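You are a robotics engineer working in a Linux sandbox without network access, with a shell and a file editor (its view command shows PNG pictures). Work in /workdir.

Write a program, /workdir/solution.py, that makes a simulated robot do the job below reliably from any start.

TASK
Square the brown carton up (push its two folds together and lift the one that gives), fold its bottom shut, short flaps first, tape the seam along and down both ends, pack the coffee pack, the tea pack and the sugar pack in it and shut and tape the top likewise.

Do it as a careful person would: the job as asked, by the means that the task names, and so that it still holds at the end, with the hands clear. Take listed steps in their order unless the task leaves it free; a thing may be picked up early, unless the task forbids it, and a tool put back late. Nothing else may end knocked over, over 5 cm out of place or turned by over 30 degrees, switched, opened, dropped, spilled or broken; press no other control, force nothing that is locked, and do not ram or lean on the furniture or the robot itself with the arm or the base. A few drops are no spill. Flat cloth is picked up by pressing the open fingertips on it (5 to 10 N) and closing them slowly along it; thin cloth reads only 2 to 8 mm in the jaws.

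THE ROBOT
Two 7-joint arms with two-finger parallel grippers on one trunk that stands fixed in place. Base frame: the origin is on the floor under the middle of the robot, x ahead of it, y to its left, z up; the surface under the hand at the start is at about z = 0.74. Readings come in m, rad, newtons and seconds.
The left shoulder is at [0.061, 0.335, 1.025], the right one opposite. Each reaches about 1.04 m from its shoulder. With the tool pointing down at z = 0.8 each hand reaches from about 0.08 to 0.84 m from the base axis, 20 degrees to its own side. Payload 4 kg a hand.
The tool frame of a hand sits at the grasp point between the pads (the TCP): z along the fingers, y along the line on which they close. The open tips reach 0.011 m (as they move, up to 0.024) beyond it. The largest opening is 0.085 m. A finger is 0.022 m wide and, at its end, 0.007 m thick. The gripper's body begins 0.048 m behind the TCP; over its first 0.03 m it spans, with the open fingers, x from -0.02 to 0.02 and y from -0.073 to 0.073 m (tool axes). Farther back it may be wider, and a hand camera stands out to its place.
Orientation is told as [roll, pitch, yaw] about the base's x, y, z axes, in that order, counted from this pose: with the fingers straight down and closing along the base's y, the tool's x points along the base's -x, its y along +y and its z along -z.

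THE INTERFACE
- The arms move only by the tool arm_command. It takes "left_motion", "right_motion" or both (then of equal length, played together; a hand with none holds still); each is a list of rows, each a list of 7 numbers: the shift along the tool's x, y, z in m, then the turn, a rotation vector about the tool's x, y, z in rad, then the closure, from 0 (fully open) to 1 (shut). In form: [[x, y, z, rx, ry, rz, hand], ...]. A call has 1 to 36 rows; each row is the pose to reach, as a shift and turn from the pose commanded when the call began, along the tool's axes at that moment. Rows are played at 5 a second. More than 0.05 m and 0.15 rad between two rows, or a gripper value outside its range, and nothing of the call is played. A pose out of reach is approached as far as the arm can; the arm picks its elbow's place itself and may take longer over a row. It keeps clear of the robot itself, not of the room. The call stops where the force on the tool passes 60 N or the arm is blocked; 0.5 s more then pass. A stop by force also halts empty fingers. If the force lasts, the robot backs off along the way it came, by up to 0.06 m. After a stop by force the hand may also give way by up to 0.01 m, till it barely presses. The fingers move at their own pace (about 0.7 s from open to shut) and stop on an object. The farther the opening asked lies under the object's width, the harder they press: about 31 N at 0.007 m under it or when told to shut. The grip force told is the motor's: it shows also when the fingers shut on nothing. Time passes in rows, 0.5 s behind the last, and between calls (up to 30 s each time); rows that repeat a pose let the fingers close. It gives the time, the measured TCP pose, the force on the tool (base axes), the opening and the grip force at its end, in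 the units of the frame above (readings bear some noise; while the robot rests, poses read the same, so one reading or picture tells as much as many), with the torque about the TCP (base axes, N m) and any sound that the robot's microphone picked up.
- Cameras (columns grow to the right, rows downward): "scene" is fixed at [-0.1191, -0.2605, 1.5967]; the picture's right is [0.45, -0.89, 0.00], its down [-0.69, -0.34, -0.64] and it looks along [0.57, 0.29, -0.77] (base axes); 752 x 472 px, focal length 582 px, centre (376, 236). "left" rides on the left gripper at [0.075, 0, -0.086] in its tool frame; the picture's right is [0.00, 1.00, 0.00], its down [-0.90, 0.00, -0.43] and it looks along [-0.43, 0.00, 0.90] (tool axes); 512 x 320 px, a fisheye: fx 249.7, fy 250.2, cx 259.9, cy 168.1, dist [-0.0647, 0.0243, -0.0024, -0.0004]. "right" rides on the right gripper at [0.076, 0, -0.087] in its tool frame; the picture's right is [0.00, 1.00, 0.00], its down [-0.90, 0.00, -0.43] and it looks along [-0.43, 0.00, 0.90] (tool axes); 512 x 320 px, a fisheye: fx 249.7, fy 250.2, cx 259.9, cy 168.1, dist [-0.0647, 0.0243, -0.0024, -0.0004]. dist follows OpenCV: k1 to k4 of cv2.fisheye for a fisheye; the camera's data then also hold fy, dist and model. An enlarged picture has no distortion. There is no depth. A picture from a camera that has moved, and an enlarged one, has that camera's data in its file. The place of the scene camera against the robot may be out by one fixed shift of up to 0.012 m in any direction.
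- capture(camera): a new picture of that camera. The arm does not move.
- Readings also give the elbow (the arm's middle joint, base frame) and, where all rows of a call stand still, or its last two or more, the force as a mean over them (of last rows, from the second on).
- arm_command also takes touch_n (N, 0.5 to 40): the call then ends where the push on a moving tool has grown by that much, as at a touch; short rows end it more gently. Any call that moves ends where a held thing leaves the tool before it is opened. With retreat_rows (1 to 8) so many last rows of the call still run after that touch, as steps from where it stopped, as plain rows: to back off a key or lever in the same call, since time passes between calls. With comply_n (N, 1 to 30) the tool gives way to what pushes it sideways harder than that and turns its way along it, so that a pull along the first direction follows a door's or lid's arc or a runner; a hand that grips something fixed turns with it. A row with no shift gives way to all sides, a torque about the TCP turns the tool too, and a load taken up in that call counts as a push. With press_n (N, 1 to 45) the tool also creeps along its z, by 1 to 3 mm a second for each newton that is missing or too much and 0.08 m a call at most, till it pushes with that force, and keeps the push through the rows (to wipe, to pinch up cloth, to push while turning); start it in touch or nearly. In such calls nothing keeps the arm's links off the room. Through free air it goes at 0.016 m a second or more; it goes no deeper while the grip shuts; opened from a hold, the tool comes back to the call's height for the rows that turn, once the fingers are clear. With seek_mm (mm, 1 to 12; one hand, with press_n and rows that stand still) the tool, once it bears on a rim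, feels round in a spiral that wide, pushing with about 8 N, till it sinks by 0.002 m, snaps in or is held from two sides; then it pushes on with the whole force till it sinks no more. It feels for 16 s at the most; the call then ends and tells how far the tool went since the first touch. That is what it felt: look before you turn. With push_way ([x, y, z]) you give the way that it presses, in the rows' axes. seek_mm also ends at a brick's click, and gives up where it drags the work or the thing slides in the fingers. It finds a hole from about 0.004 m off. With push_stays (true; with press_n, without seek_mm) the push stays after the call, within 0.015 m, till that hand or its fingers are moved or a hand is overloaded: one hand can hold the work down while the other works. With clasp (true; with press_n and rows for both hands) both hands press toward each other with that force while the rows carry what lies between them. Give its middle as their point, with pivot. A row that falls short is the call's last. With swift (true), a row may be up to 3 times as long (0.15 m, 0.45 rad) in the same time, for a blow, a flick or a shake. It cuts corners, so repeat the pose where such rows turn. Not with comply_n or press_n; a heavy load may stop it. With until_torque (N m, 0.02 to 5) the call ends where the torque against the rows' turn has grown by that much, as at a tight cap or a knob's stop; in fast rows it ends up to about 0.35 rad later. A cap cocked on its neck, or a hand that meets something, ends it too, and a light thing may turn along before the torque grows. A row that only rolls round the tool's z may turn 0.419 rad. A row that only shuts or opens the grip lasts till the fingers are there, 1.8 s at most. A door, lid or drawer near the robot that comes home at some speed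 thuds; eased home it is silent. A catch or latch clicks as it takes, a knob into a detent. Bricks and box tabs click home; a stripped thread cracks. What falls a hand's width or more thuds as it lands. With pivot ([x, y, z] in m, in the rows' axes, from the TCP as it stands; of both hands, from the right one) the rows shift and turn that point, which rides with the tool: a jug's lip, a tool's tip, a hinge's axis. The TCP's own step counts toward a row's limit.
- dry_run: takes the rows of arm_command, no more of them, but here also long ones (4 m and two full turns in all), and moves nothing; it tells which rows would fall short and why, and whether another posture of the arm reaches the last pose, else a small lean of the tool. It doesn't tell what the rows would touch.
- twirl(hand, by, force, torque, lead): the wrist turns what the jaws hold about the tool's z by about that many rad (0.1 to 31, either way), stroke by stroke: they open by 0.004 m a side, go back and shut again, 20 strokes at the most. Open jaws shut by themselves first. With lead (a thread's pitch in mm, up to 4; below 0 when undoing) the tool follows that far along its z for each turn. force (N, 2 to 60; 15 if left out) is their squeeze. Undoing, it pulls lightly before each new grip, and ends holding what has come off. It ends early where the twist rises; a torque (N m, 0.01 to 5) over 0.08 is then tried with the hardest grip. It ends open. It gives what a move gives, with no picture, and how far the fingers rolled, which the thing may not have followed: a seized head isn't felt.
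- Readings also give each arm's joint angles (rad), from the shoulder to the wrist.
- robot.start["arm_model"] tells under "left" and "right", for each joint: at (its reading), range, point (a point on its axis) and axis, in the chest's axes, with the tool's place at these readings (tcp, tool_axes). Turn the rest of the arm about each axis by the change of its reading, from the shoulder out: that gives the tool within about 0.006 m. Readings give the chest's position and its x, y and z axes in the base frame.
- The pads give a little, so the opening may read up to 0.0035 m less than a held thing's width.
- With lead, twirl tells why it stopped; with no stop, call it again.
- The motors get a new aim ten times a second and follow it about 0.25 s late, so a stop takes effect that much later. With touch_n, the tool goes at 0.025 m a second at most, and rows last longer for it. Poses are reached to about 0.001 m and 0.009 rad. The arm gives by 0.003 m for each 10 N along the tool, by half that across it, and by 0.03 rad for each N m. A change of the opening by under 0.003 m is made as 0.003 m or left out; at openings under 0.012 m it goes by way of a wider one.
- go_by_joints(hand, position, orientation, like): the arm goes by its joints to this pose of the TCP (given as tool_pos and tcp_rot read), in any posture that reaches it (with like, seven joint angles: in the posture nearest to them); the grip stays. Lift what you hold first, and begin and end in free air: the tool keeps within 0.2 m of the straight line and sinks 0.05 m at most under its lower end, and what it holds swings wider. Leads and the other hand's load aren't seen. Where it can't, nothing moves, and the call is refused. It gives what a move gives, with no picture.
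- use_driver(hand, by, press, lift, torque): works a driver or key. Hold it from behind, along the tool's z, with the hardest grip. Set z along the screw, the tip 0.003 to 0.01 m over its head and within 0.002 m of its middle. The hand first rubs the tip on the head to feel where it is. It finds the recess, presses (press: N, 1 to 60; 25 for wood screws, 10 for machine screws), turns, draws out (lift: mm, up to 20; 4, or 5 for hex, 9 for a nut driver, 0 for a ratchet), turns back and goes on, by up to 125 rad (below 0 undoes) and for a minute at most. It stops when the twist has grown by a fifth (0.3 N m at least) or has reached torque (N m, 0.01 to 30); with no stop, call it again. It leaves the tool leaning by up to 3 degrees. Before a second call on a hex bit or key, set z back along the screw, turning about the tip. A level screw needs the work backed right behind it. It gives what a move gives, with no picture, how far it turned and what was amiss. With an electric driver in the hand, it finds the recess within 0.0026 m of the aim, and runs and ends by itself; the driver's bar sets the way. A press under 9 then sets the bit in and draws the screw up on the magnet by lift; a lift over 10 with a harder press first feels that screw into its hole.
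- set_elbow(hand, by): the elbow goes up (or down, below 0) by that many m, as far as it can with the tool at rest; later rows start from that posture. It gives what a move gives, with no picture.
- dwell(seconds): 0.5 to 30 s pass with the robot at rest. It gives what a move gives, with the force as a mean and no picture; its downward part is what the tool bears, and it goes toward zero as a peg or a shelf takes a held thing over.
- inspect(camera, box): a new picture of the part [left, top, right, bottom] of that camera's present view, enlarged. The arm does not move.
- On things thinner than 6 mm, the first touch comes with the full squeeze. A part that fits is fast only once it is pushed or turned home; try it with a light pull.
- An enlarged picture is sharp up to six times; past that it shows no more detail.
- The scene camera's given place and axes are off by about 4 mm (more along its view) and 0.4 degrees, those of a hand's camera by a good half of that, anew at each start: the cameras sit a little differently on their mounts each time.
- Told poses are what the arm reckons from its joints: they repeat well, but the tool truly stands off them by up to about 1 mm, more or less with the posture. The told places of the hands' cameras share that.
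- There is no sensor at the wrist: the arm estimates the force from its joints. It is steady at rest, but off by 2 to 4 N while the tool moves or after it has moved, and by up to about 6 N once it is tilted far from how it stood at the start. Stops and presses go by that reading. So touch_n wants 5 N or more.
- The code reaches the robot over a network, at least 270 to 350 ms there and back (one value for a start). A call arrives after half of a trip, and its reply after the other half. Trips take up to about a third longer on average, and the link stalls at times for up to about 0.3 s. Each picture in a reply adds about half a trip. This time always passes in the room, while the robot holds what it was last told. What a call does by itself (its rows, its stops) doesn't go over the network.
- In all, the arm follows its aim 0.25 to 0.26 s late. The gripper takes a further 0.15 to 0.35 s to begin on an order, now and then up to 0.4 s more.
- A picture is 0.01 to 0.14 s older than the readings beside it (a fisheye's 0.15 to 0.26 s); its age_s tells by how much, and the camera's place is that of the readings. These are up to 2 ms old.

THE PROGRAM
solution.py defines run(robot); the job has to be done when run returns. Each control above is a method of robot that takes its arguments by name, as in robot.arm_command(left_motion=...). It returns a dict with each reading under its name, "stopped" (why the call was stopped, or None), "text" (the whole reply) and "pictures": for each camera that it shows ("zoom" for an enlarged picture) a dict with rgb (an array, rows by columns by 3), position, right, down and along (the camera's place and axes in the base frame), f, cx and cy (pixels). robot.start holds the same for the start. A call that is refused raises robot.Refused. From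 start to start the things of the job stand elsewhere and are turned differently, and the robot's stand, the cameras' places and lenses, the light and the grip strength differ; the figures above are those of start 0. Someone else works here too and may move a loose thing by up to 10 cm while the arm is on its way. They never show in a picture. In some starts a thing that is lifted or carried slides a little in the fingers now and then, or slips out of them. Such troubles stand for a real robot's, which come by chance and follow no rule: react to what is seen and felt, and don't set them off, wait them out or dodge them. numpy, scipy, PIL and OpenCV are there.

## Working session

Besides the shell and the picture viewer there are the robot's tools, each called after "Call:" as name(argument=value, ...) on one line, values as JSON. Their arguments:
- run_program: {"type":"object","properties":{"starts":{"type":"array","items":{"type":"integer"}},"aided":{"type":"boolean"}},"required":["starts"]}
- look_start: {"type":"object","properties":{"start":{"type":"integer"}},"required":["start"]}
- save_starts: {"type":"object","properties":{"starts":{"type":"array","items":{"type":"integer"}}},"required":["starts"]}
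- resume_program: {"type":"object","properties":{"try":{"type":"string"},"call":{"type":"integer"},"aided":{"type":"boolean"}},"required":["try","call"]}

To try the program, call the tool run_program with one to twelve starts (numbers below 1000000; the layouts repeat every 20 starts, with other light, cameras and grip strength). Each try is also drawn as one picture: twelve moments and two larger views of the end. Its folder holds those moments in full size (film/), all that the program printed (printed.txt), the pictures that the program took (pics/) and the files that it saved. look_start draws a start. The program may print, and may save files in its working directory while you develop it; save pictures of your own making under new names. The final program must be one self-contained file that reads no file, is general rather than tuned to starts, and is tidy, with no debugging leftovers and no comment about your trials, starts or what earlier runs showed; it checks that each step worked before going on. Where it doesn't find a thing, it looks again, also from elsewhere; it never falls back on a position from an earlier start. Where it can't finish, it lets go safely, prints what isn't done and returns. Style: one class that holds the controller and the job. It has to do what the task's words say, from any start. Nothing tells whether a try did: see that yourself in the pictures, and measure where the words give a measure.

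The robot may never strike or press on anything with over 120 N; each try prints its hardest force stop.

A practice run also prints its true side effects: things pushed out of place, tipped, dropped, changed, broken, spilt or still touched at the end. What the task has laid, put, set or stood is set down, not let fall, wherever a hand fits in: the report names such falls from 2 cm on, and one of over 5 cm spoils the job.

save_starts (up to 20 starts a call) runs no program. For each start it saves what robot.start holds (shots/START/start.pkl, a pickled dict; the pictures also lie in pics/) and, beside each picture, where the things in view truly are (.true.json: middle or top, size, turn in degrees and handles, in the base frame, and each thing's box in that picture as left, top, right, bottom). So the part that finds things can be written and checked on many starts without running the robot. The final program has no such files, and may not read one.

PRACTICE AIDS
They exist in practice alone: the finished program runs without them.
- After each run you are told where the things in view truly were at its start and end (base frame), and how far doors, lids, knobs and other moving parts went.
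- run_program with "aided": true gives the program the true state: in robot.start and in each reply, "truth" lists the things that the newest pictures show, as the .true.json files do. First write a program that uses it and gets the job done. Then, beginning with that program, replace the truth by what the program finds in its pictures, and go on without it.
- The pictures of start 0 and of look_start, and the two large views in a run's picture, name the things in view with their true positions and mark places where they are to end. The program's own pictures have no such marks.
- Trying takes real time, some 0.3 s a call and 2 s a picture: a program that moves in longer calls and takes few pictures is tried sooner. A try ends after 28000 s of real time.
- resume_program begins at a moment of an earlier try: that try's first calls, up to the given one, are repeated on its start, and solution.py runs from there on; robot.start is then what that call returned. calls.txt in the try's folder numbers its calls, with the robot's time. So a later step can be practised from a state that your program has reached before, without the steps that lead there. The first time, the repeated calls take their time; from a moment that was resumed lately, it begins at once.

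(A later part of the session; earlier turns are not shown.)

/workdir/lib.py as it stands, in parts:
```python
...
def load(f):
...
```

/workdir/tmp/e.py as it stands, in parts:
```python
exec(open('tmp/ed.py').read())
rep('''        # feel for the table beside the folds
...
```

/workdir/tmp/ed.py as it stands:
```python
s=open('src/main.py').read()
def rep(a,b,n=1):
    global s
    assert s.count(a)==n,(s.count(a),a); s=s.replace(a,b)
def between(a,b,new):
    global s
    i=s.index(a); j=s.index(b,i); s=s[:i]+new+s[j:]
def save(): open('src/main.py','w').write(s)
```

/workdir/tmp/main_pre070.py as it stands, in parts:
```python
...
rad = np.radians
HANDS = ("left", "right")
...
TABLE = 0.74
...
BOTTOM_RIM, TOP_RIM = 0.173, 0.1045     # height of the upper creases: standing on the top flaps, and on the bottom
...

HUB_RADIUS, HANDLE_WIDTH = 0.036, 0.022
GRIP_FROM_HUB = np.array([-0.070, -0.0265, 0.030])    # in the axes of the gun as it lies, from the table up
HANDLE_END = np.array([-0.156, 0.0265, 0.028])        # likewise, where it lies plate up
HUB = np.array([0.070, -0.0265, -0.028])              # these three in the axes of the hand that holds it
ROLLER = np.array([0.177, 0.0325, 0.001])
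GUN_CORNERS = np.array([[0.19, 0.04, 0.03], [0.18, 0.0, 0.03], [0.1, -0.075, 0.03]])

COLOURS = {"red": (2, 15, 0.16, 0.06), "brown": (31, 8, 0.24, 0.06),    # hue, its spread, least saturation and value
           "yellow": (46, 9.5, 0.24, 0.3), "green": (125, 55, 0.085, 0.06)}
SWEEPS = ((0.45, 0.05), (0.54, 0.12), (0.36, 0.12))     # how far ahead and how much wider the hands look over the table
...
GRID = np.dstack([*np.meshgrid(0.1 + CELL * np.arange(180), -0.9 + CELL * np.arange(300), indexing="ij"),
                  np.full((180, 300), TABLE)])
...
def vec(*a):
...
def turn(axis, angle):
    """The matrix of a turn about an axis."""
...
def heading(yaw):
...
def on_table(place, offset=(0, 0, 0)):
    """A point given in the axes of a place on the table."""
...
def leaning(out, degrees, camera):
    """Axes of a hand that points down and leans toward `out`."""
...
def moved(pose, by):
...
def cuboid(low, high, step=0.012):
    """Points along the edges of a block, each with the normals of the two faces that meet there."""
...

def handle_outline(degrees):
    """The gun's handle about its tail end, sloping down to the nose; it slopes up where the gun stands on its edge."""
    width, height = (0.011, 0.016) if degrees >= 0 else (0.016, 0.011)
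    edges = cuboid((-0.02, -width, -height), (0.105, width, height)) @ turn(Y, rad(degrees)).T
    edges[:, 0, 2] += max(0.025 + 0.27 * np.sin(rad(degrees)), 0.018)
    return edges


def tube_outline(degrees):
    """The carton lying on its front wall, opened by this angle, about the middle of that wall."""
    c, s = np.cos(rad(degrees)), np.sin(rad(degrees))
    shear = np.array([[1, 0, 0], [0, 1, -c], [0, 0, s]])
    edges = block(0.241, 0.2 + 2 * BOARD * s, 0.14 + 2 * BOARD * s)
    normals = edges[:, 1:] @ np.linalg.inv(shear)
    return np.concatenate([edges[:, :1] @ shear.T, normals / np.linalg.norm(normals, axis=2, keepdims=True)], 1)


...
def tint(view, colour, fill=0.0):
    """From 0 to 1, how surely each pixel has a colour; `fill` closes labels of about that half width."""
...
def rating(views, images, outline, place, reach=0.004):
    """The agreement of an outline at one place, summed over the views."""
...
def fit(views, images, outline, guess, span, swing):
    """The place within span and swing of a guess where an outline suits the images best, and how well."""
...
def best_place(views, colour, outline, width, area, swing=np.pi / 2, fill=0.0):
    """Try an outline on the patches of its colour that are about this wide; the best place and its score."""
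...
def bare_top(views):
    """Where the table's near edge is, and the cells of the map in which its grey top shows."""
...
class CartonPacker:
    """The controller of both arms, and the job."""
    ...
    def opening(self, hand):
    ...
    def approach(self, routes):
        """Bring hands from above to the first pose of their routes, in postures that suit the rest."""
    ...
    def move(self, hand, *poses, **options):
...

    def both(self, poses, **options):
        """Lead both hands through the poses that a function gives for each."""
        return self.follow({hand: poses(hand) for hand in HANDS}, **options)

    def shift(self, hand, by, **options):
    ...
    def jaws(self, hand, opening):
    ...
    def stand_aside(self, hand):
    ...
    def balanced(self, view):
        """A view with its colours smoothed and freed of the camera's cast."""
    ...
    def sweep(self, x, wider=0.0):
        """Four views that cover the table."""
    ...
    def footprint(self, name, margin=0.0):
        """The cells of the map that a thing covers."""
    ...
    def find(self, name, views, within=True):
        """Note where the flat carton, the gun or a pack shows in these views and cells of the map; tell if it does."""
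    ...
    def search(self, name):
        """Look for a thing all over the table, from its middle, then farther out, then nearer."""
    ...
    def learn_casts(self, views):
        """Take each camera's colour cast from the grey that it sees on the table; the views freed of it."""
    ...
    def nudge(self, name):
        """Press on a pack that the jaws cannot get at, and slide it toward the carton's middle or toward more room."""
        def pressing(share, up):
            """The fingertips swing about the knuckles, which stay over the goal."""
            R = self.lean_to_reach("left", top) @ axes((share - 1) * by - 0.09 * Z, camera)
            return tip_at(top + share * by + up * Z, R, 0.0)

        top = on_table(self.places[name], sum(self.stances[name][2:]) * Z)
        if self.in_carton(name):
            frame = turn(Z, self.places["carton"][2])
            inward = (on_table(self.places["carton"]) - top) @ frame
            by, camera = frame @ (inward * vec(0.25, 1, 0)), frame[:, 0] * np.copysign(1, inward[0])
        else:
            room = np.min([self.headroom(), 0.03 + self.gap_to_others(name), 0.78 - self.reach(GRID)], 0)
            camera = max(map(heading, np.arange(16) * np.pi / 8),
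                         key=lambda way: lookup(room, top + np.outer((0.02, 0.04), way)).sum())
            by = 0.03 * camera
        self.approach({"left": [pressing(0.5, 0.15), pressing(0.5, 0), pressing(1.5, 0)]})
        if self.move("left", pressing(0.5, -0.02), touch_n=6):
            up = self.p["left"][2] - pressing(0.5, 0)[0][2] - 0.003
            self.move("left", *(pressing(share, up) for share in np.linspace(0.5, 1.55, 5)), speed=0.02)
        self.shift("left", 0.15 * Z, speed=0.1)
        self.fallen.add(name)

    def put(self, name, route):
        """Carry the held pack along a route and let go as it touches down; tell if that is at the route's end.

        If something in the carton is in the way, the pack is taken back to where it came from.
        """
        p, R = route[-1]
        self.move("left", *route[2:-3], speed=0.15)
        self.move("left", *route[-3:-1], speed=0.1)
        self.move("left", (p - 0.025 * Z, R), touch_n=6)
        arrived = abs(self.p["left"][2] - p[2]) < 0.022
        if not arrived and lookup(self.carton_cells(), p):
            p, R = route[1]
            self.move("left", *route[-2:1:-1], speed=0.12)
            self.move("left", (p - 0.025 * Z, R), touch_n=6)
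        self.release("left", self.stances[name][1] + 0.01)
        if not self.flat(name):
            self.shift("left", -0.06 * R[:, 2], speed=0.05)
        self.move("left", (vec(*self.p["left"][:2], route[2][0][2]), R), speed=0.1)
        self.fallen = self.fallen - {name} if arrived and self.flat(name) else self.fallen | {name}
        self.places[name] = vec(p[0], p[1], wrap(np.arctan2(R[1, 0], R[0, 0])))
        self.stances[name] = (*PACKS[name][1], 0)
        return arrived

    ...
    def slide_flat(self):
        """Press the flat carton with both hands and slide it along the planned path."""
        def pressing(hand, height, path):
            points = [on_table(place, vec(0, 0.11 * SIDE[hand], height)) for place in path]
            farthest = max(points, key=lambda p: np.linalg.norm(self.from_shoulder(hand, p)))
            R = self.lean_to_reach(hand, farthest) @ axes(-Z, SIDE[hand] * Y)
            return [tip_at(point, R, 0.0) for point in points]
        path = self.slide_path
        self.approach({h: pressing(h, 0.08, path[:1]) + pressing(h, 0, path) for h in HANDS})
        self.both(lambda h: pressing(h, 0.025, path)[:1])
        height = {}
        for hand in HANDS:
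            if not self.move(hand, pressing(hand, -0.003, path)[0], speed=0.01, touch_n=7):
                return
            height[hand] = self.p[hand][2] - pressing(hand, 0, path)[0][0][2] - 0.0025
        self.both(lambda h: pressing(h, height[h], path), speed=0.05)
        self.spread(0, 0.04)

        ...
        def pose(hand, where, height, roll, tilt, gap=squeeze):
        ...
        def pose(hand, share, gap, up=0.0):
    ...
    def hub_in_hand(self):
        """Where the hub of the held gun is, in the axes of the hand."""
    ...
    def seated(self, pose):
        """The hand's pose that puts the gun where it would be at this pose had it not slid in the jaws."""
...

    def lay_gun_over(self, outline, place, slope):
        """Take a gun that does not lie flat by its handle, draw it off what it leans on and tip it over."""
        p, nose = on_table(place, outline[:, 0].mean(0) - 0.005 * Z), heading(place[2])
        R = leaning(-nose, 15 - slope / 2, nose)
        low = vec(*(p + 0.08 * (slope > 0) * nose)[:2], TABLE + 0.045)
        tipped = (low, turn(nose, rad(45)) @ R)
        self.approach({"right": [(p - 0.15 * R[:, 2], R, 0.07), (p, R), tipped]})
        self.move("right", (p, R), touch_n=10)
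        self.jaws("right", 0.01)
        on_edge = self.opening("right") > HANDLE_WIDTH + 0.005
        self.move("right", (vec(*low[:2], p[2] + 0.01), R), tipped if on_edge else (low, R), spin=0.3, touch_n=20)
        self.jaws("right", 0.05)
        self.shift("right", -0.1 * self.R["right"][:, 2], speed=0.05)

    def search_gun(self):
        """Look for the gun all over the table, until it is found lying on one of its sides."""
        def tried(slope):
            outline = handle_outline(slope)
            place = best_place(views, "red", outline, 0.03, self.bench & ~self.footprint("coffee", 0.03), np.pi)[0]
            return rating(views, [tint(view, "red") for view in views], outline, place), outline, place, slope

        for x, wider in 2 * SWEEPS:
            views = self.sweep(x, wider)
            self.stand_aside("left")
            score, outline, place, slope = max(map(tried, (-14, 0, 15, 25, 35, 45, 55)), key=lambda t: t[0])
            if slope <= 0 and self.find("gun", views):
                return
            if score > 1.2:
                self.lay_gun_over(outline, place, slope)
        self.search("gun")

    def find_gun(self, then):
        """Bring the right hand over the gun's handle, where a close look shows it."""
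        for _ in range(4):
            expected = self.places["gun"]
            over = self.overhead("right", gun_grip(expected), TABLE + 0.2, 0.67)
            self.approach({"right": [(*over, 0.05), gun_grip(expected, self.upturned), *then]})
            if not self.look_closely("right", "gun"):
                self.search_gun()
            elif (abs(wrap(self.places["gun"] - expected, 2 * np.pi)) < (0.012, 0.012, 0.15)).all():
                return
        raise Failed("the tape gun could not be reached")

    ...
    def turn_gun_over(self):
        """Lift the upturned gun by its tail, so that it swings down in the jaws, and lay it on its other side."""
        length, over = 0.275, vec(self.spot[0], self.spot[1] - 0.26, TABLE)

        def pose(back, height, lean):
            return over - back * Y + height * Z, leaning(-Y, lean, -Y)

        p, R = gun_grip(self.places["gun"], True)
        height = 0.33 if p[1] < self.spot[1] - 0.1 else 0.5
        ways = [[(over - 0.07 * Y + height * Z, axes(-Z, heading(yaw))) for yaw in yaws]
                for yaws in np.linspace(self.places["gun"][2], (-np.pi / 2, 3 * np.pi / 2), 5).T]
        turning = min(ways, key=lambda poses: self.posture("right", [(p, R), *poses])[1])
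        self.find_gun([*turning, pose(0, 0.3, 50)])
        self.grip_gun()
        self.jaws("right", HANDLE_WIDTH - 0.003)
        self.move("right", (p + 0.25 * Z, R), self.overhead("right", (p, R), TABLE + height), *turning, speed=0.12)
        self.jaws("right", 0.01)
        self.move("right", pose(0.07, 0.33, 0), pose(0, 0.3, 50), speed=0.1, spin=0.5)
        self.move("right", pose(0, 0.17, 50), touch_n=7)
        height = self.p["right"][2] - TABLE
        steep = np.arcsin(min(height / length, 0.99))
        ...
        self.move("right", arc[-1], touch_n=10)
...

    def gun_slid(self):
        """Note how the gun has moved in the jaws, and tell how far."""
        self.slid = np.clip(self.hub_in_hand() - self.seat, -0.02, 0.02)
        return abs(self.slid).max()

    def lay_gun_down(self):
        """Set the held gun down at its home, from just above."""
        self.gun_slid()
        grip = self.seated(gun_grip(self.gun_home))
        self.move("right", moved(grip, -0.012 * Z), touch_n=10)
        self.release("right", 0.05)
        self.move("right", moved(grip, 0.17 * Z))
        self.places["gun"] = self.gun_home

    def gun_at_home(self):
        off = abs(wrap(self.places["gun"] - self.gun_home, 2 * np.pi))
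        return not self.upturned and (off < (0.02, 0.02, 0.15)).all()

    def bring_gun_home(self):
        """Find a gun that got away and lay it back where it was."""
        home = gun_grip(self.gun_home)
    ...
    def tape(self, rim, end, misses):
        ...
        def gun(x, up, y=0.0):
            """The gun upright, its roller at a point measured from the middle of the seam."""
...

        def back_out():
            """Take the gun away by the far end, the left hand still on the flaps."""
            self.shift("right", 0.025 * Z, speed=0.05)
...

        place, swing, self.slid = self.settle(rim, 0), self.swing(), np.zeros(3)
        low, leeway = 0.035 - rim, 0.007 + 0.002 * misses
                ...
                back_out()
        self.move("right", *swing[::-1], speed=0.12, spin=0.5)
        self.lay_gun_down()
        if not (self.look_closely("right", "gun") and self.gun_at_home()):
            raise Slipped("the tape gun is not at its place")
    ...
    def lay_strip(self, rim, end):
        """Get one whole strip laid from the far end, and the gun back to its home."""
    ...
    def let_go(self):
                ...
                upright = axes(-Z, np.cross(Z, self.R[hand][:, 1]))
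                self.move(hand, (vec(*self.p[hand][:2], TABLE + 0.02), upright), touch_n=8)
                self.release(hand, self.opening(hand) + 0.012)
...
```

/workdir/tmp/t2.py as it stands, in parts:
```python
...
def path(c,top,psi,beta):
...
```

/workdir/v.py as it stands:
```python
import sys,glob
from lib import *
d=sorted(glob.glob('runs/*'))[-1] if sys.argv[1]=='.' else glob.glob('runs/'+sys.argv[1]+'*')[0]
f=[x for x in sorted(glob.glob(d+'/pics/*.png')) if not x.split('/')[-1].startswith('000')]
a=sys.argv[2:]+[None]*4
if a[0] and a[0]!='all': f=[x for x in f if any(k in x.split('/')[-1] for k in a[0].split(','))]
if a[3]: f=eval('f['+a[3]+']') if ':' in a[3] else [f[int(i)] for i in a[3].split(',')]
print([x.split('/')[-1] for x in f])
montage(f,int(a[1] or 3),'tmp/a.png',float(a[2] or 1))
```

```bash
cd /workdir && cat > tmp/h1.py <<'EOF'
import sys,json,glob,numpy as np,cv2
sys.path.insert(0,'src'); sys.path.insert(0,'.'); from main import *
import lib
d='runs/070_start213/pics/'
def view(n):
    f=glob.glob(d+f'{n:03d}_*.png')[0]; v=lib.load(f); v['hand']='left' if 'left' in f else 'right'; return v
J=CartonPacker.__new__(CartonPacker); J.cast=dict.fromkeys(HANDS,np.ones(3))
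vs=J.learn_casts([view(n) for n in (7,8,13,14)])
edge,bare=bare_top(vs); columns = GRID[0, bare[GRID[:, 0, 0] < edge + 0.45].sum(0) > 30, 1]
bench=(GRID[..., 0] > edge) & (GRID[..., 1] >= columns.min()) & (GRID[..., 1] <= columns.max())
print(edge)
for ns in ((207,208,212,213),(220,221,225,226),(242,243,247,248),(254,255,260,261),(267,268,272,273),(289,290,294,295),(302,303,307,308)):
    views=[J.balanced(view(n)) for n in ns]; out=[]
    for s in (0,25,35,45,55,65,75,85):
        o=handle_outline(s); pl=best_place(views,'red',o,0.03,bench,np.pi)[0]
        out.append((round(float(rating(views,[tint(v,'red') for v in views],o,pl)),2),s,np.round(pl,3).tolist()))
    print(ns[0],sorted(out)[::-1][:3])
EOF
python3 tmp/h1.py; python3 v.py 070_start213 "225_,226_,242_,243_,247_,248_,268_,273_,290_,295_,303_,308_" 3 0.85
```

```text
0.30500000000000005
207 [(1.01, 75, [0.465, -0.398, -0.968]), (0.91, 45, [0.455, -0.315, -1.828]), (0.86, 35, [0.436, -0.297, -1.646])]
220 [(1.21, 45, [0.482, -0.429, 1.987]), (0.9, 55, [0.481, -0.411, 2.172]), (0.87, 65, [0.485, -0.413, 2.293])]
242 [(0.83, 55, [0.427, -0.254, -1.707]), (0.81, 0, [0.512, -0.093, -2.538]), (0.73, 65, [0.406, -0.181, -1.702])]
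254 [(0.9, 85, [0.436, -0.333, -1.054]), (0.86, 75, [0.435, -0.331, -1.047]), (0.85, 55, [0.44, -0.249, -1.956])]
267 [(1.42, 55, [0.458, -0.351, 2.142]), (1.36, 45, [0.448, -0.363, 2.02]), (0.9, 75, [0.46, -0.352, 2.486])]
289 [(0.87, 55, [0.393, -0.195, -1.74]), (0.85, 65, [0.392, -0.303, 1.362]), (0.74, 45, [0.366, -0.139, -1.662])]
302 [(1.16, 75, [0.413, -0.293, 2.085]), (1.03, 55, [0.407, -0.202, -2.012]), (0.83, 65, [0.413, -0.163, -2.984])]
['225_left.png', '226_right.png', '242_left.png', '243_right.png', '247_left.png', '248_right.png', '268_right.png', '273_right.png', '290_right.png', '295_right.png', '303_right.png', '308_right.png']
```

View /workdir/tmp/a.png

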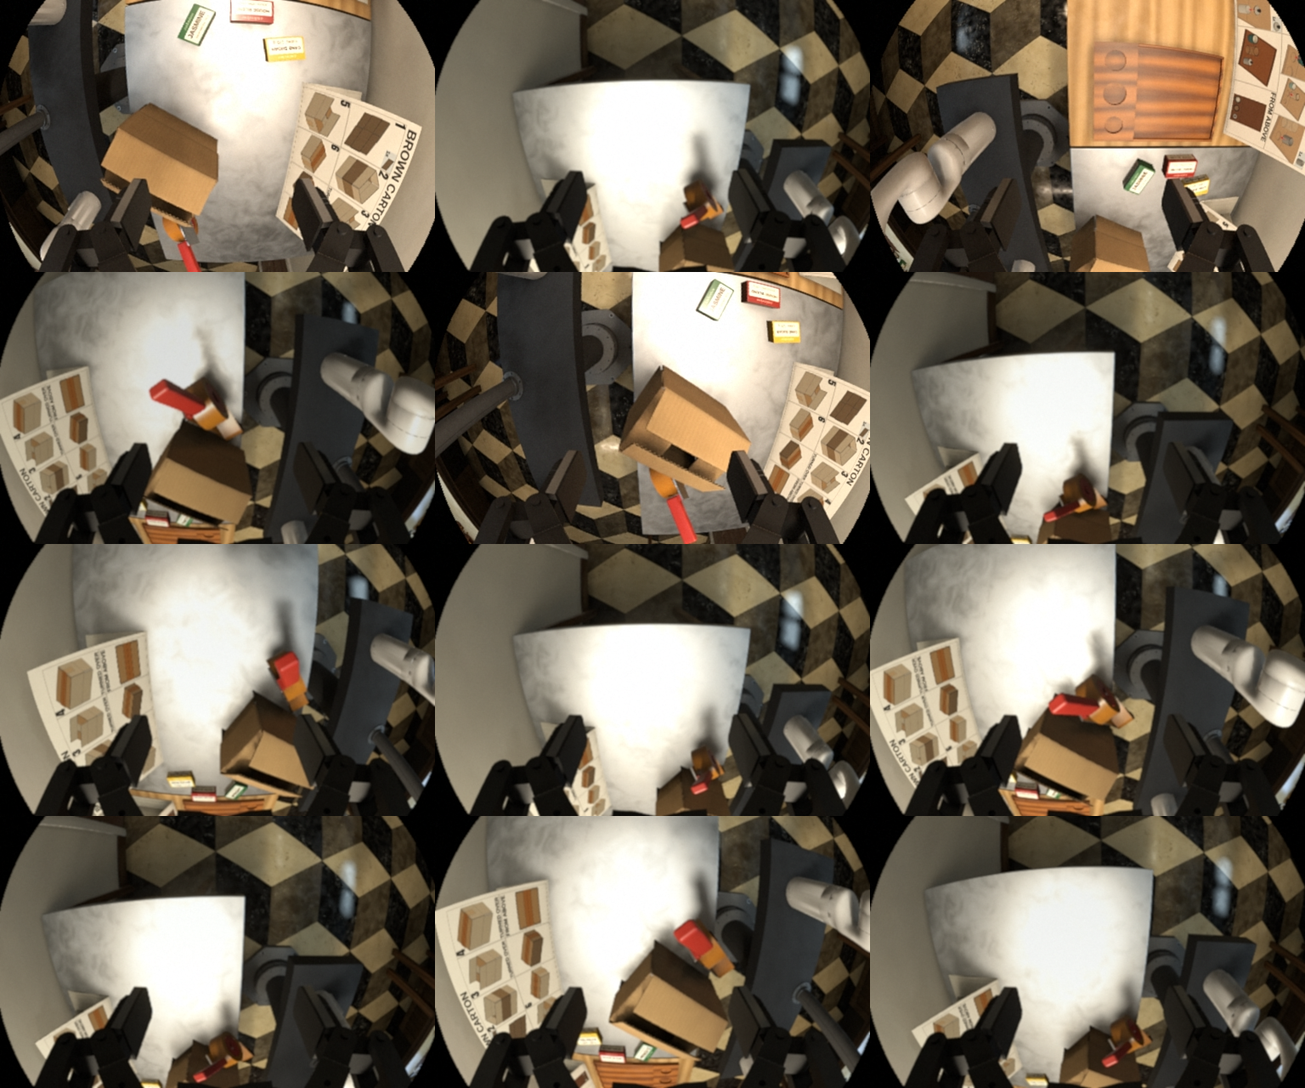

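```bash
cd /workdir && cat > tmp/h2.py <<'EOF'
exec(open('tmp/h1.py').read().split('for ns in')[0])
def hand(deg,tail):
    e=cuboid((-0.02,-0.016,-0.011),(0.105,0.016,0.011))@turn(Y,rad(deg)).T; e[:,0,2]+=tail; return e
for group,guess in ((((207,208,212,213),(220,221,225,226)),(0.47,-0.4,2.1)),(((242,243,247,248),(254,255,260,261),(267,268,272,273)),(0.45,-0.35,2.1)),(((289,290,294,295),(302,303,307,308)),(0.41,-0.29,2.1))):
    views=[J.balanced(view(n)) for ns in group for n in ns]; ims=[tint(v,'red') for v in views]; out=[]
    for s in (35,40,45,50,55,60,65):
        for tail in np.arange(0.17,0.28,0.01):
            o=hand(s,tail); pl=fit(views,ims,o,guess,0.06,0.5)[0]
            out.append((round(float(rating(views,ims,o,pl)),2),s,round(float(tail),3),np.round(pl,3).tolist(),[round(float(rating([v],[i],o,pl)),2) for v,i in zip(views,ims)]))
    for o in sorted(out)[::-1][:3]: print(o)
    print()
EOF
time python3 tmp/h2.py
```

```text
0.30500000000000005
(4.0, 50, 0.2, [0.471, -0.413, 2.161], [0.0, 0.81, 0.3, 0.96, 0.0, 0.89, 0.35, 0.69])
(3.57, 50, 0.21, [0.476, -0.419, 2.193], [0.0, 0.63, 0.36, 0.8, 0.0, 0.72, 0.41, 0.66])
(3.46, 45, 0.19, [0.469, -0.41, 2.222], [0.0, 0.57, 0.57, 0.57, 0.0, 0.62, 0.64, 0.49])

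(6.24, 50, 0.2, [0.441, -0.334, 2.093], [0.0, 0.81, 0.63, 0.88, 0.0, 0.59, 0.57, 0.6, 0.0, 0.89, 0.44, 0.83])
(5.86, 45, 0.2, [0.443, -0.34, 2.136], [0.0, 0.64, 0.78, 0.61, 0.0, 0.62, 0.73, 0.57, 0.0, 0.56, 0.75, 0.59])
(5.5, 55, 0.2, [0.441, -0.337, 2.149], [0.0, 0.49, 0.67, 0.55, 0.0, 0.67, 0.59, 0.71, 0.0, 0.71, 0.43, 0.68])

(4.57, 50, 0.2, [0.402, -0.268, 2.294], [0.0, 0.9, 0.71, 0.8, 0.0, 0.71, 0.77, 0.69])
(4.13, 45, 0.2, [0.403, -0.272, 2.22], [0.0, 0.82, 0.8, 0.6, 0.0, 0.5, 0.86, 0.56])
(4.0, 50, 0.21, [0.407, -0.276, 2.281], [0.0, 0.63, 0.59, 0.8, 0.0, 0.61, 0.6, 0.76])

real	0m18.142s
user	0m18.271s
sys	0m0.060s
```

```bash
cd /workdir && cat > tmp/e10.py <<'EOF'
exec(open('tmp/ed.py').read())
rep('''GUN_CORNERS = np.array([[0.19, 0.04, 0.03], [0.18, 0.0, 0.03], [0.1, -0.075, 0.03]])
''','''GUN_CORNERS = np.array([[0.19, 0.04, 0.03], [0.18, 0.0, 0.03], [0.1, -0.075, 0.03]])
GUN_STANCES = [(-14, 0.018, True), (50, 0.2, True),   # the handle's slope, its tail's height, and if it is on edge
               *((slope, 0.025 + 0.27 * np.sin(rad(slope)), False) for slope in (0, 15, 25, 35, 45, 55, 65))]
''')
between('def handle_outline(degrees):','def tube_outline','''def handle_outline(slope, height, on_edge):
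    """The gun's handle about its tail end, which is at this height, sloping down to the nose."""
    across, up = (0.016, 0.011) if on_edge else (0.011, 0.016)
    edges = cuboid((-0.02, -across, -up), (0.105, across, up)) @ turn(Y, rad(slope)).T
    edges[:, 0, 2] += height
    return edges


''')
rep('''    def both(self, poses, **options):
''','''    def feel(self, hand, pose, force, **options):
        """Move till the hand meets something, and tell if it does; a true touch comes again at the same place."""
        for again in range(6):
            before = self.p[hand]
            if not self.move(hand, pose, touch_n=force, **options):
                return False
            if again and np.linalg.norm(self.p[hand] - before) < 0.001:
                break
        return True

    def both(self, poses, **options):
''')
rep('if self.move("left", pressing(0.5, -0.02), touch_n=6):','if self.feel("left", pressing(0.5, -0.02), 6):')
rep('self.move("left", (p - 0.025 * Z, R), touch_n=6)','self.feel("left", (p - 0.025 * Z, R), 6)',2)
rep('if not self.move(hand, pressing(hand, -0.003, path)[0], speed=0.01, touch_n=7):','if not self.feel(hand, pressing(hand, -0.003, path)[0], 7, speed=0.01):')
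rep('self.move("right", pose(0, 0.17, 50), touch_n=7)','self.feel("right", pose(0, 0.17, 50), 7)')
rep('self.move("right", moved(grip, -0.012 * Z), touch_n=10)','self.feel("right", moved(grip, -0.012 * Z), 10)')
rep('self.move(hand, (vec(*self.p[hand][:2], TABLE + 0.02), upright), touch_n=8)','self.feel(hand, (vec(*self.p[hand][:2], TABLE + 0.02), upright), 8)')
between('    def lay_gun_over(','    def find_gun(','''    def lay_gun_over(self, outline, place, slope):
        """Take a gun that does not lie flat by its handle, draw it clear of the carton and lay it on a side."""
        p, nose = on_table(place, outline[:, 0].mean(0) - 0.005 * Z), heading(place[2])
        R, height = leaning(-nose, 15 - slope / 2, nose), (p[2] - TABLE) * Z
        foot, tip = self.spot - 0.3 * Y - 0.09 * nose, turn(nose, np.copysign(rad(50), nose @ vec(1, -0.5, 0)))
        drawn, tipped = (foot + height + 0.01 * Z, R), (foot + tip @ height + 0.025 * Z, tip @ R)
        self.approach({"right": [(p - 0.15 * R[:, 2], R, 0.07), (p, R), drawn, tipped]})
        self.move("right", (p, R), touch_n=10)
        self.jaws("right", 0.01)
        on_edge = self.opening("right") > HANDLE_WIDTH + 0.005
        self.move("right", (p + 0.01 * Z, R), drawn, tipped if on_edge else (foot + 0.045 * Z, R), spin=0.3, touch_n=20)
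        self.jaws("right", 0.05)
        self.shift("right", -0.1 * self.R["right"][:, 2], speed=0.05)

    def search_gun(self):
        """Look for the gun all over the table, until it is found lying on one of its sides."""
        def tried(stance):
            outline = handle_outline(*stance)
            place = best_place(views, "red", outline, 0.03, self.bench & ~self.footprint("coffee", 0.03), np.pi)[0]
            return rating(views, [tint(view, "red") for view in views], outline, place), outline, place, stance[0]

        for x, wider in 2 * SWEEPS:
            views = self.sweep(x, wider)
            self.stand_aside("left")
            score, outline, place, slope = max(map(tried, GUN_STANCES), key=lambda t: t[0])
            if slope <= 0 and self.find("gun", views):
                return
            if score > 1.2:
                self.lay_gun_over(outline, place, slope)
        self.search("gun")

''')
between('    def gun_slid(self):','    def lay_gun_down(','''    def gun_slid(self):
        """Note how the gun has moved in the jaws, and tell how far; beyond measure if its hub is out of sight."""
        slid = self.hub_in_hand() - self.seat
        if not abs(slid[1]) < 0.01:
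            return np.inf
        self.slid = np.clip(slid, -0.02, 0.02)
        return abs(self.slid).max()

    def swing_home(self):
        """Swing the gun from beside the carton to its home; if it has slid far out, feel for the table first."""
        swing = self.swing()
        if self.gun_slid() > FAR_SLID:
            p, R = swing[-1]
            self.move("right", (vec(p[0], p[1], self.p["right"][2]), R), speed=0.1)
            self.feel("right", (p - 0.03 * Z, R), 8)
            self.slid = (self.p["right"][2] - p[2] + 0.02) * X
            swing = [self.seated(pose) for pose in swing]
        self.move("right", *swing[::-1], speed=0.12, spin=0.5)

''')
rep('''HUB_RADIUS, HANDLE_WIDTH = 0.036, 0.022
''','''HUB_RADIUS, HANDLE_WIDTH = 0.036, 0.022
FAR_SLID = 0.017                                      # past this the camera cannot tell how far the gun has slid
''')
between('''            """Take the gun away by the far end, the left''','        place, swing, self.slid =','''            """Take the gun away by the far end, the left hand still on the flaps; low, unless it hangs far out."""
            self.shift("right", 0.025 * Z, speed=0.05)
            firm = self.gun_slid() < FAR_SLID
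            up = self.p["right"][2] - gun(0, 0)[0][2]
            down = low + 0.01 if firm else up
            self.move("right", gun(0.13, up), gun(0.13, down), gun(0.13, down, -0.13), speed=0.1)

''')
rep('''        self.move("right", *swing[::-1], speed=0.12, spin=0.5)
        self.lay_gun_down()
        if not (self.look''','''        self.swing_home()
        self.lay_gun_down()
        if not (self.look''')
save()
EOF
python3 tmp/e10.py && python3 tmp/lint.py 120; python3 mk2.py - 0 5; grep -h "hub" runs/069_*/log.txt runs/061_*/log.txt | awk '{print $3,$4,$5,$6}' | tr -d '[]' | awk '{x=$1;y=$2;z=$3; if (x>82 || x<60 || y>-21 || y<-32 || z>-15 || z<-40) print}' | head -40
```

```text
unused __init__
store only []
no doc: [('vec', 1), ('unit', 1), ('rotvec', 1), ('heading', 1), ('wrap', 1), ('moved', 1), ('closure', 1), ('morph', 1), ('run', 1), ('__init__', 22), ('call', 3), ('measured', 2), ('opening', 1), ('force', 1), ('move', 1), ('shift', 1), ('jaws', 1), ('release', 2), ('stand_aside', 1), ('look', 1), ('in_carton', 1), ('gun_at_home', 2), ('steps', 9)]
long Counter() 1544
 70.3 -26.6 -7.2
100. -33.8 -10.4 T
33.3 1.7 -4.4 T
 54.8 -0.8 -27.8
 89.4 -24.2 -40.9
 89.9 -25.3 -39.8
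 65.5 -25.7 -11.9
 65.1 -26.3 -14.2
 71.6 -25.3 -14.
 71.5 -18.2 -49.3
 72.6 -18.6 -49.2
```

Call:
run_program(starts=[213], aided=true)

```text
start 213: the program ran to its end; ended at 799 s after 268 calls; force stops 0; side effects: none; picture: runs/072_start213/film.png
truly, at the start (base frame, m): brown carton middle [0.538, -0.103, 0.742], turned -110.0 degrees; coffee pack middle [0.442, 0.057, 0.76], turned -172.0 degrees; brown carton inside top [0.496, -0.088, 0.813], turned -110.0 degrees; tea pack middle [0.487, 0.193, 0.759], turned 65.0 degrees; sugar pack middle [0.678, 0.146, 0.756], turned -170.0 degrees; brown carton back top flap middle [0.571, -0.264, 0.751], turned to 0.0 degrees (shut 90.0, open 0.0); red tape gun middle [0.498, -0.446, 0.769], turned 19.0 degrees; brown carton back wall middle [0.49, -0.235, 0.751], turned to 178.0 degrees (shut 90.0, open 0.0); brown carton back bottom flap middle [0.409, -0.205, 0.751], turned to 0.0 degrees (shut 90.0, open 0.0); brown carton front top flap middle [0.619, -0.133, 0.742], turned to 0.0 degrees (shut 90.0, open 0.0); brown carton left top flap middle [0.626, -0.103, 0.748], turned to 0.0 degrees (shut 90.0, open 0.0); brown carton left wall middle [0.548, -0.075, 0.748], turned to 2.0 degrees (shut 90.0, open 0.0); brown carton front bottom flap middle [0.457, -0.074, 0.742], turned to 0.0 degrees (shut 90.0, open 0.0); carton leaflet middle [0.819, -0.144, 0.873], turned -92.0 degrees; brown carton left bottom flap middle [0.471, -0.047, 0.748], turned to 0.0 degrees (shut 90.0, open 0.0); serving board middle [0.53, 0.415, 0.748], turned -90.0 degrees
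truly, at the end (base frame, m): brown carton middle [0.378, -0.077, 0.861], turned -90.0 degrees; coffee pack middle [0.602, 0.225, 0.76], turned -180.0 degrees; brown carton inside top [0.45, -0.077, 0.906], turned -90.0 degrees; tea pack middle [0.487, 0.193, 0.759], turned 65.0 degrees; sugar pack middle [0.678, 0.146, 0.756], turned -170.0 degrees; brown carton right bottom flap middle [0.451, -0.147, 0.908], turned to 89.9 degrees (shut 90.0, open 0.0); brown carton left bottom flap middle [0.448, -0.014, 0.908], turned to 89.9 degrees (shut 90.0, open 0.0); brown carton right wall middle [0.45, -0.182, 0.861], turned to 87.4 degrees (shut 90.0, open 0.0); brown carton left wall middle [0.45, 0.021, 0.861], turned to 87.4 degrees (shut 90.0, open 0.0); brown carton back bottom flap middle [0.486, -0.084, 0.912], turned to 90.3 degrees (shut 90.0, open 0.0); brown carton front bottom flap middle [0.414, -0.077, 0.912], turned to 90.3 degrees (shut 90.0, open 0.0); brown carton back wall middle [0.521, -0.084, 0.861], turned to 92.6 degrees (shut 90.0, open 0.0); brown carton right top flap middle [0.449, -0.182, 0.779], turned to 0.0 degrees (shut 90.0, open 0.0); brown carton left top flap middle [0.45, 0.021, 0.779], turned to 0.0 degrees (shut 90.0, open 0.0); red tape gun middle [0.498, -0.452, 0.769], turned 20.0 degrees; brown carton back top flap middle [0.521, -0.084, 0.775], turned to 0.6 degrees (shut 90.0, open 0.0)
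truly, parts that move: brown carton back top flap turns from 90 (shut) to 0 (open) degrees: 0 at the start, -0.2 to 1.3 on the way, 0.6 at the end; brown carton back wall turns from 90 (shut) to 0 (open) degrees: 178 at the start, 45 to 178 on the way, 92.6 at the end; brown carton back bottom flap turns from 90 (shut) to 0 (open) degrees: 0 at the start, 0 to 90.3 on the way, 90.3 at the end; brown carton front top flap turns from 90 (shut) to 0 (open) degrees: 0 at the start, 0 to 0.9 on the way, 0 at the end; brown carton left top flap turns from 90 (shut) to 0 (open) degrees: 0 at the start, 0 to 0 on the way, 0 at the end; brown carton left wall turns from 90 (shut) to 0 (open) degrees: 2 at the start, 2 to 135 on the way, 87.4 at the end; brown carton front bottom flap turns from 90 (shut) to 0 (open) degrees: 0 at the start, 0 to 90.3 on the way, 90.3 at the end; brown carton left bottom flap turns from 90 (shut) to 0 (open) degrees: 0 at the start, 0 to 148.8 on the way, 89.9 at the end
all done
```

```bash
cd /workdir && python3 lg.py 072 213 425 530 | cut -c1-170
```

```text
433 find gun True [0.534,-0.426,0.327] [1.0,0.19] err [3.3,-0.0] -0.3
439 grip_gun r[0.4757,-0.474,0.8696] F[1.2,1.4,-0.2] w0.05
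440 grip_gun r[0.4753,-0.4735,0.8243] F[-0.2,0.6,0.5] w0.05
443 grip_gun r[0.4754,-0.4741,0.7703] F[0.7,0.0,0.9] w0.05
445 grip True 0.022 0.0
445 hub [ 70.9 -25.5 -28.6] T [ 0.23 -0.23 -0.07] grip 22.0
448 tape l[0.3929,-0.0856,0.9345] F[-2.7,1.2,9.8] w0.0624
456 tape r[0.4696,-0.4101,0.9499] F[-1.5,1.4,-2.0] w0.022
456 hub [ 72.3 -24.6 -27.2] T [ 0.26  0.06 -0.08] grip 22.2
461 tape r[0.6115,-0.0771,1.0295] F[-1.3,0.2,-3.4] w0.022
463 tape l[0.3929,-0.0857,0.9344] F[-2.6,1.1,10.0] w0.0624 r[0.6115,-0.077,1.0291] F[-1.2,0.2,-3.6] w0.022
463 hub [ 72.2 -25.2 -27.4] T [ 0.2  -0.24  0.12] grip 22.1
464 begin_strip l[0.3929,-0.0857,0.9344] F[-2.5,1.2,9.9] w0.0624
467 begin_strip r[0.5825,-0.08,1.0489] F[2.4,1.1,-2.7] w0.0232 ! heard: rip
472 begin_strip r[0.5746,-0.079,1.103] F[-1.6,0.9,-3.1] w0.022 ! heard: rip,rip
476 roll_to r[0.5118,-0.08,1.0998] F[-0.1,1.2,5.7] w0.022 ! heard: rip,rip,rip
478 finish_strip l[0.3923,-0.0368,0.9833] F[-1.4,-0.7,0.3] w0.06 ! left-tool(l)
480 finish_strip l[0.3923,0.1363,1.0536] F[-1.6,-0.3,-0.4] w0.06
486 roll_to r[0.3954,-0.0842,1.0997] F[-1.2,0.1,5.6] w0.022 ! heard: rip,rip,rip,rip
488 finish_strip r[0.4062,-0.0846,1.1784] F[-2.1,2.2,-4.0] w0.022 ! heard: snap
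492 finish_strip r[0.4712,-0.4095,0.9478] F[-1.7,1.3,-3.3] w0.022
492 hub [ 73.5 -24.2 -28.1] T [ 0.26 -0.17 -0.02] grip 22.0
501 swing_home r[0.4734,-0.4785,0.7734] F[1.6,0.9,-1.3] w0.022
501 hub [ 73.3 -25.4 -26.5] T [-0.15 -0.01  0.15] grip 22.1
502 feel r[0.4727,-0.478,0.7704] F[2.3,-1.0,-0.5] w0.022 ! touch
504 feel r[0.4726,-0.4782,0.7703] F[0.2,-0.1,0.2] w0.022 ! touch
508 lay_gun_down r[0.4697,-0.4796,0.9389] F[2.2,0.2,0.2] w0.0496
508 find gun True [0.532,-0.428,0.359] [1.0,0.22] err [3.1,-0.8] -0.4
524 carton [0.4493,-0.0816,0.0386] [0.94,0.74,0.6,0.63,0.72,0.74] true [0.45,-0.151,0.861] 2 bbf=90 bw=93 fbf=90 lbf=90 lw=87 rbf=90 rw=87
```

```bash
cd /workdir && cat > tmp/x_far.py <<'EOF'

def extra(self):
    self.held["right"] = HANDLE_WIDTH; self.g["right"] = 0.01; self.g["left"] = 0.06
    self.seat = vec(0.0709, -0.0255, -0.0286)
    patched = dict(settle=lambda *a: vec(self.spot[0], self.spot[1], 0.02), find_gun=lambda *a: 0, approach=lambda *a: 0, grip_gun=lambda: 0, move=lambda *a, **k: 0, gun_slid=lambda: 0)
    def call(*a, **k):
        for n in [*patched, "call"]: del self.__dict__[n]
        return self.call(*a, **k)
    self.__dict__.update(patched, call=call)
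    self.lay_strip(BOTTOM_RIM, 0)
EOF
X=tmp/x_far.py python3 mk2.py 072_start213 4 4
```

```text
resume runs/072_start213 ['143', '415.6', 's', 'arm_command'] 415.6
```

Call:
resume_program(try="070_start213", call=159, aided=true)

```text
start 213: the program ran to its end; ended at 665 s after 97 calls; force stops 0; side effects: none; picture: runs/073_start213/film.png
truly, at the start (base frame, m): brown carton middle [0.538, -0.103, 0.742], turned -110.0 degrees; coffee pack middle [0.442, 0.057, 0.76], turned -172.0 degrees; brown carton inside top [0.496, -0.088, 0.813], turned -110.0 degrees; tea pack middle [0.487, 0.193, 0.759], turned 65.0 degrees; sugar pack middle [0.678, 0.146, 0.756], turned -170.0 degrees; brown carton back top flap middle [0.571, -0.264, 0.751], turned to 0.0 degrees (shut 90.0, open 0.0); red tape gun middle [0.498, -0.446, 0.769], turned 19.0 degrees; brown carton back wall middle [0.49, -0.235, 0.751], turned to 178.0 degrees (shut 90.0, open 0.0); brown carton back bottom flap middle [0.409, -0.205, 0.751], turned to 0.0 degrees (shut 90.0, open 0.0); brown carton front top flap middle [0.619, -0.133, 0.742], turned to 0.0 degrees (shut 90.0, open 0.0); brown carton left top flap middle [0.626, -0.103, 0.748], turned to 0.0 degrees (shut 90.0, open 0.0); brown carton left wall middle [0.548, -0.075, 0.748], turned to 2.0 degrees (shut 90.0, open 0.0); brown carton front bottom flap middle [0.457, -0.074, 0.742], turned to 0.0 degrees (shut 90.0, open 0.0); carton leaflet middle [0.819, -0.144, 0.873], turned -92.0 degrees; brown carton left bottom flap middle [0.471, -0.047, 0.748], turned to 0.0 degrees (shut 90.0, open 0.0); serving board middle [0.53, 0.415, 0.748], turned -90.0 degrees
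truly, at the end (base frame, m): brown carton middle [0.45, -0.147, 0.861], turned 2.0 degrees; coffee pack middle [0.602, 0.226, 0.76], turned -180.0 degrees; brown carton inside top [0.447, -0.076, 0.906], turned 2.0 degrees; tea pack middle [0.487, 0.193, 0.759], turned 65.0 degrees; sugar pack middle [0.678, 0.146, 0.756], turned -170.0 degrees; brown carton back bottom flap middle [0.452, -0.039, 0.912], turned to 90.3 degrees (shut 90.0, open 0.0); brown carton back wall middle [0.451, -0.004, 0.861], turned to 92.5 degrees (shut 90.0, open 0.0); brown carton left bottom flap middle [0.384, -0.079, 0.908], turned to 90.0 degrees (shut 90.0, open 0.0); brown carton right bottom flap middle [0.517, -0.071, 0.908], turned to 90.0 degrees (shut 90.0, open 0.0); brown carton front bottom flap middle [0.449, -0.112, 0.912], turned to 90.3 degrees (shut 90.0, open 0.0); brown carton left wall middle [0.349, -0.079, 0.861], turned to 87.5 degrees (shut 90.0, open 0.0); red tape gun middle [0.498, -0.454, 0.769], turned 20.0 degrees; brown carton right wall middle [0.552, -0.071, 0.861], turned to 87.5 degrees (shut 90.0, open 0.0); brown carton back top flap middle [0.451, -0.004, 0.775], turned to 0.3 degrees (shut 90.0, open 0.0); brown carton left top flap middle [0.349, -0.079, 0.779], turned to 0.0 degrees (shut 90.0, open 0.0); brown carton right top flap middle [0.552, -0.072, 0.779], turned to 1.1 degrees (shut 90.0, open 0.0)
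truly, parts that move: brown carton back top flap turns from 90 (shut) to 0 (open) degrees: 0 at the start, -0.4 to 0.9 on the way, 0.3 at the end; brown carton back wall turns from 90 (shut) to 0 (open) degrees: 178 at the start, 45 to 178 on the way, 92.5 at the end; brown carton back bottom flap turns from 90 (shut) to 0 (open) degrees: 0 at the start, 0 to 90.3 on the way, 90.3 at the end; brown carton front top flap turns from 90 (shut) to 0 (open) degrees: 0 at the start, 0 to 1.2 on the way, 1.1 at the end; brown carton left top flap turns from 90 (shut) to 0 (open) degrees: 0 at the start, 0 to 0 on the way, 0 at the end; brown carton left wall turns from 90 (shut) to 0 (open) degrees: 2 at the start, 2 to 135 on the way, 87.5 at the end; brown carton front bottom flap turns from 90 (shut) to 0 (open) degrees: 0 at the start, 0 to 90.3 on the way, 90.3 at the end; brown carton left bottom flap turns from 90 (shut) to 0 (open) degrees: 0 at the start, 0 to 148.1 on the way, 90 at the end
The hands look for the tape gun, because the tape gun is not at its place.
```

```bash
cd /workdir && python3 lg.py 073 213 425 600 | cut -c1-170
```

```text
455 tape l[0.3928,-0.08,0.9342] F[-0.9,0.1,12.0] w0.0624 r[0.6121,-0.0743,1.0279] F[-2.0,1.0,-3.0] w0.022
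455 hub [ 55.    0.8 -27.9] T [ 0.34 -0.18  0.34] grip 21.4
456 back_out r[0.6125,-0.0975,1.0388] F[-1.4,1.7,-3.0] w0.022
456 hub [ 55.3   0.5 -28.2] T [ 0.   -0.02  0.29] grip 22.2
460 back_out r[0.7595,-0.0708,1.0838] F[-5.2,-0.2,-5.4] w0.022 ! right hand out of reach,approached as far as the arm can: row 10 (row 10: joint 4 at its end (1 is at the
460 hub [ 56.2   2.2 -31.1] T [ 0.52 -0.15 -0.15] grip 22.6
466 swing_home r[0.4691,-0.4109,1.0816] F[-0.9,0.4,-4.3] w0.022
471 feel r[0.4698,-0.4103,1.0013] F[-1.2,1.0,-3.2] w0.022 ! touch
472 feel r[0.4692,-0.4104,0.9852] F[-1.5,0.3,-1.6] w0.022 ! touch
474 feel r[0.4697,-0.4093,0.9851] F[-2.7,-0.1,0.1] w0.022 ! touch
475 feel r[0.4699,-0.4096,0.9845] F[-0.9,0.9,-0.8] w0.022 ! touch
482 swing_home r[0.422,-0.497,0.7753] F[1.1,0.7,-3.8] w0.022
482 hub [ 55.3   1.  -28.4] T [-0.03 -0.47  0.11] grip 22.4
485 feel r[0.4218,-0.4967,0.7668] F[-0.2,0.5,0.4] w0.022 ! touch
486 feel r[0.4218,-0.497,0.7653] F[0.9,-0.9,0.0] w0.0216 ! touch
487 feel r[0.4214,-0.4973,0.7656] F[-0.6,-1.1,0.7] w0.0216 ! touch
491 lay_gun_down r[0.4227,-0.4989,0.9386] F[0.6,0.4,-0.3] w0.0504
491 find gun(up) False [0.529,-0.43,0.353] [0.3,0.16] 
493 look_closely r[0.4397,-0.5464,1.0075] F[2.4,-0.1,-0.2] w0.0504
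495 look_closely r[0.4048,-0.4518,1.0089] F[0.8,1.4,1.2] w0.0504
497 look_closely r[0.4231,-0.4991,0.9385] F[1.2,0.7,-0.5] w0.0504
497 find gun(up) False [0.529,-0.43,0.353] [0.45,0.26,0.22] 
The hands look for the tape gun,because the tape gun is not at its place.
526 find gun True [0.564,-0.422,0.369] [0.84,0.22,0.21] err [-2.2,-5.4] 1.1
542 find gun True [0.571,-0.415,0.352] [1.0,0.2] err [4.8,1.3] 0.2
544 grip_gun r[0.5138,-0.4633,0.87] F[1.5,-0.5,0.1] w0.0504
545 grip_gun r[0.5142,-0.4634,0.8253] F[0.9,1.7,0.2] w0.0504
547 grip_gun r[0.5142,-0.4647,0.814] F[0.3,-0.6,0.7] w0.0504 ! touch
548 grip_gun r[0.511,-0.4642,0.825] F[0.4,-0.5,0.7] w0.0504
551 grip_gun r[0.5115,-0.464,0.7701] F[1.7,0.0,0.0] w0.0504
553 grip True 0.022 0.0
553 hub [ 71.4 -25.5 -28.9] T [ 0.19 -0.15  0.06] grip 22.1
555 bring_gun_home r[0.4719,-0.4781,0.7908] F[1.5,1.0,-3.9] w0.022
555 hub [ 72.3 -25.6 -24.7] T [ 0.08 -0.51 -0.01] grip 21.7
557 feel r[0.4716,-0.4793,0.7703] F[0.8,0.4,-1.0] w0.022 ! touch
559 feel r[0.4707,-0.4793,0.7703] F[0.0,0.3,-1.2] w0.022 ! touch
562 lay_gun_down r[0.4723,-0.4789,0.9399] F[1.0,0.0,-0.3] w0.0496
566 find gun True [0.531,-0.43,0.344] [1.0,0.2] err [4.0,0.3] -0.3
580 carton [0.4498,-0.0783,0.0409] [0.98,0.74,0.73,0.68,0.74,0.74] true [0.45,-0.148,0.861] 2 bbf=53 bw=92 fbf=52 lbf=88 lw=88 rbf=90
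590 find gun True [0.531,-0.43,0.346] [1.0,0.21] err [3.5,0.0] -0.2
597 grip_gun r[0.4738,-0.479,0.8694] F[0.2,-0.5,-0.2] w0.0504
598 grip_gun r[0.4732,-0.4784,0.8248] F[-0.3,0.2,1.1] w0.0504
```

```bash
cd /workdir && sed -i 's/^def extra(self):$/def extra(self):\n    for h in HANDS: self.resync(h)/' tmp/x_far.py && sed -i 's/    self.lay_strip(BOTTOM_RIM, 0)/    try: self.tape(BOTTOM_RIM, 0, 0)\n    except Slipped: self.bring_gun_home()/' tmp/x_far.py && X=tmp/x_far.py python3 mk2.py 072_start213 4 4
```

```text
resume runs/072_start213 ['143', '415.6', 's', 'arm_command'] 415.6
```

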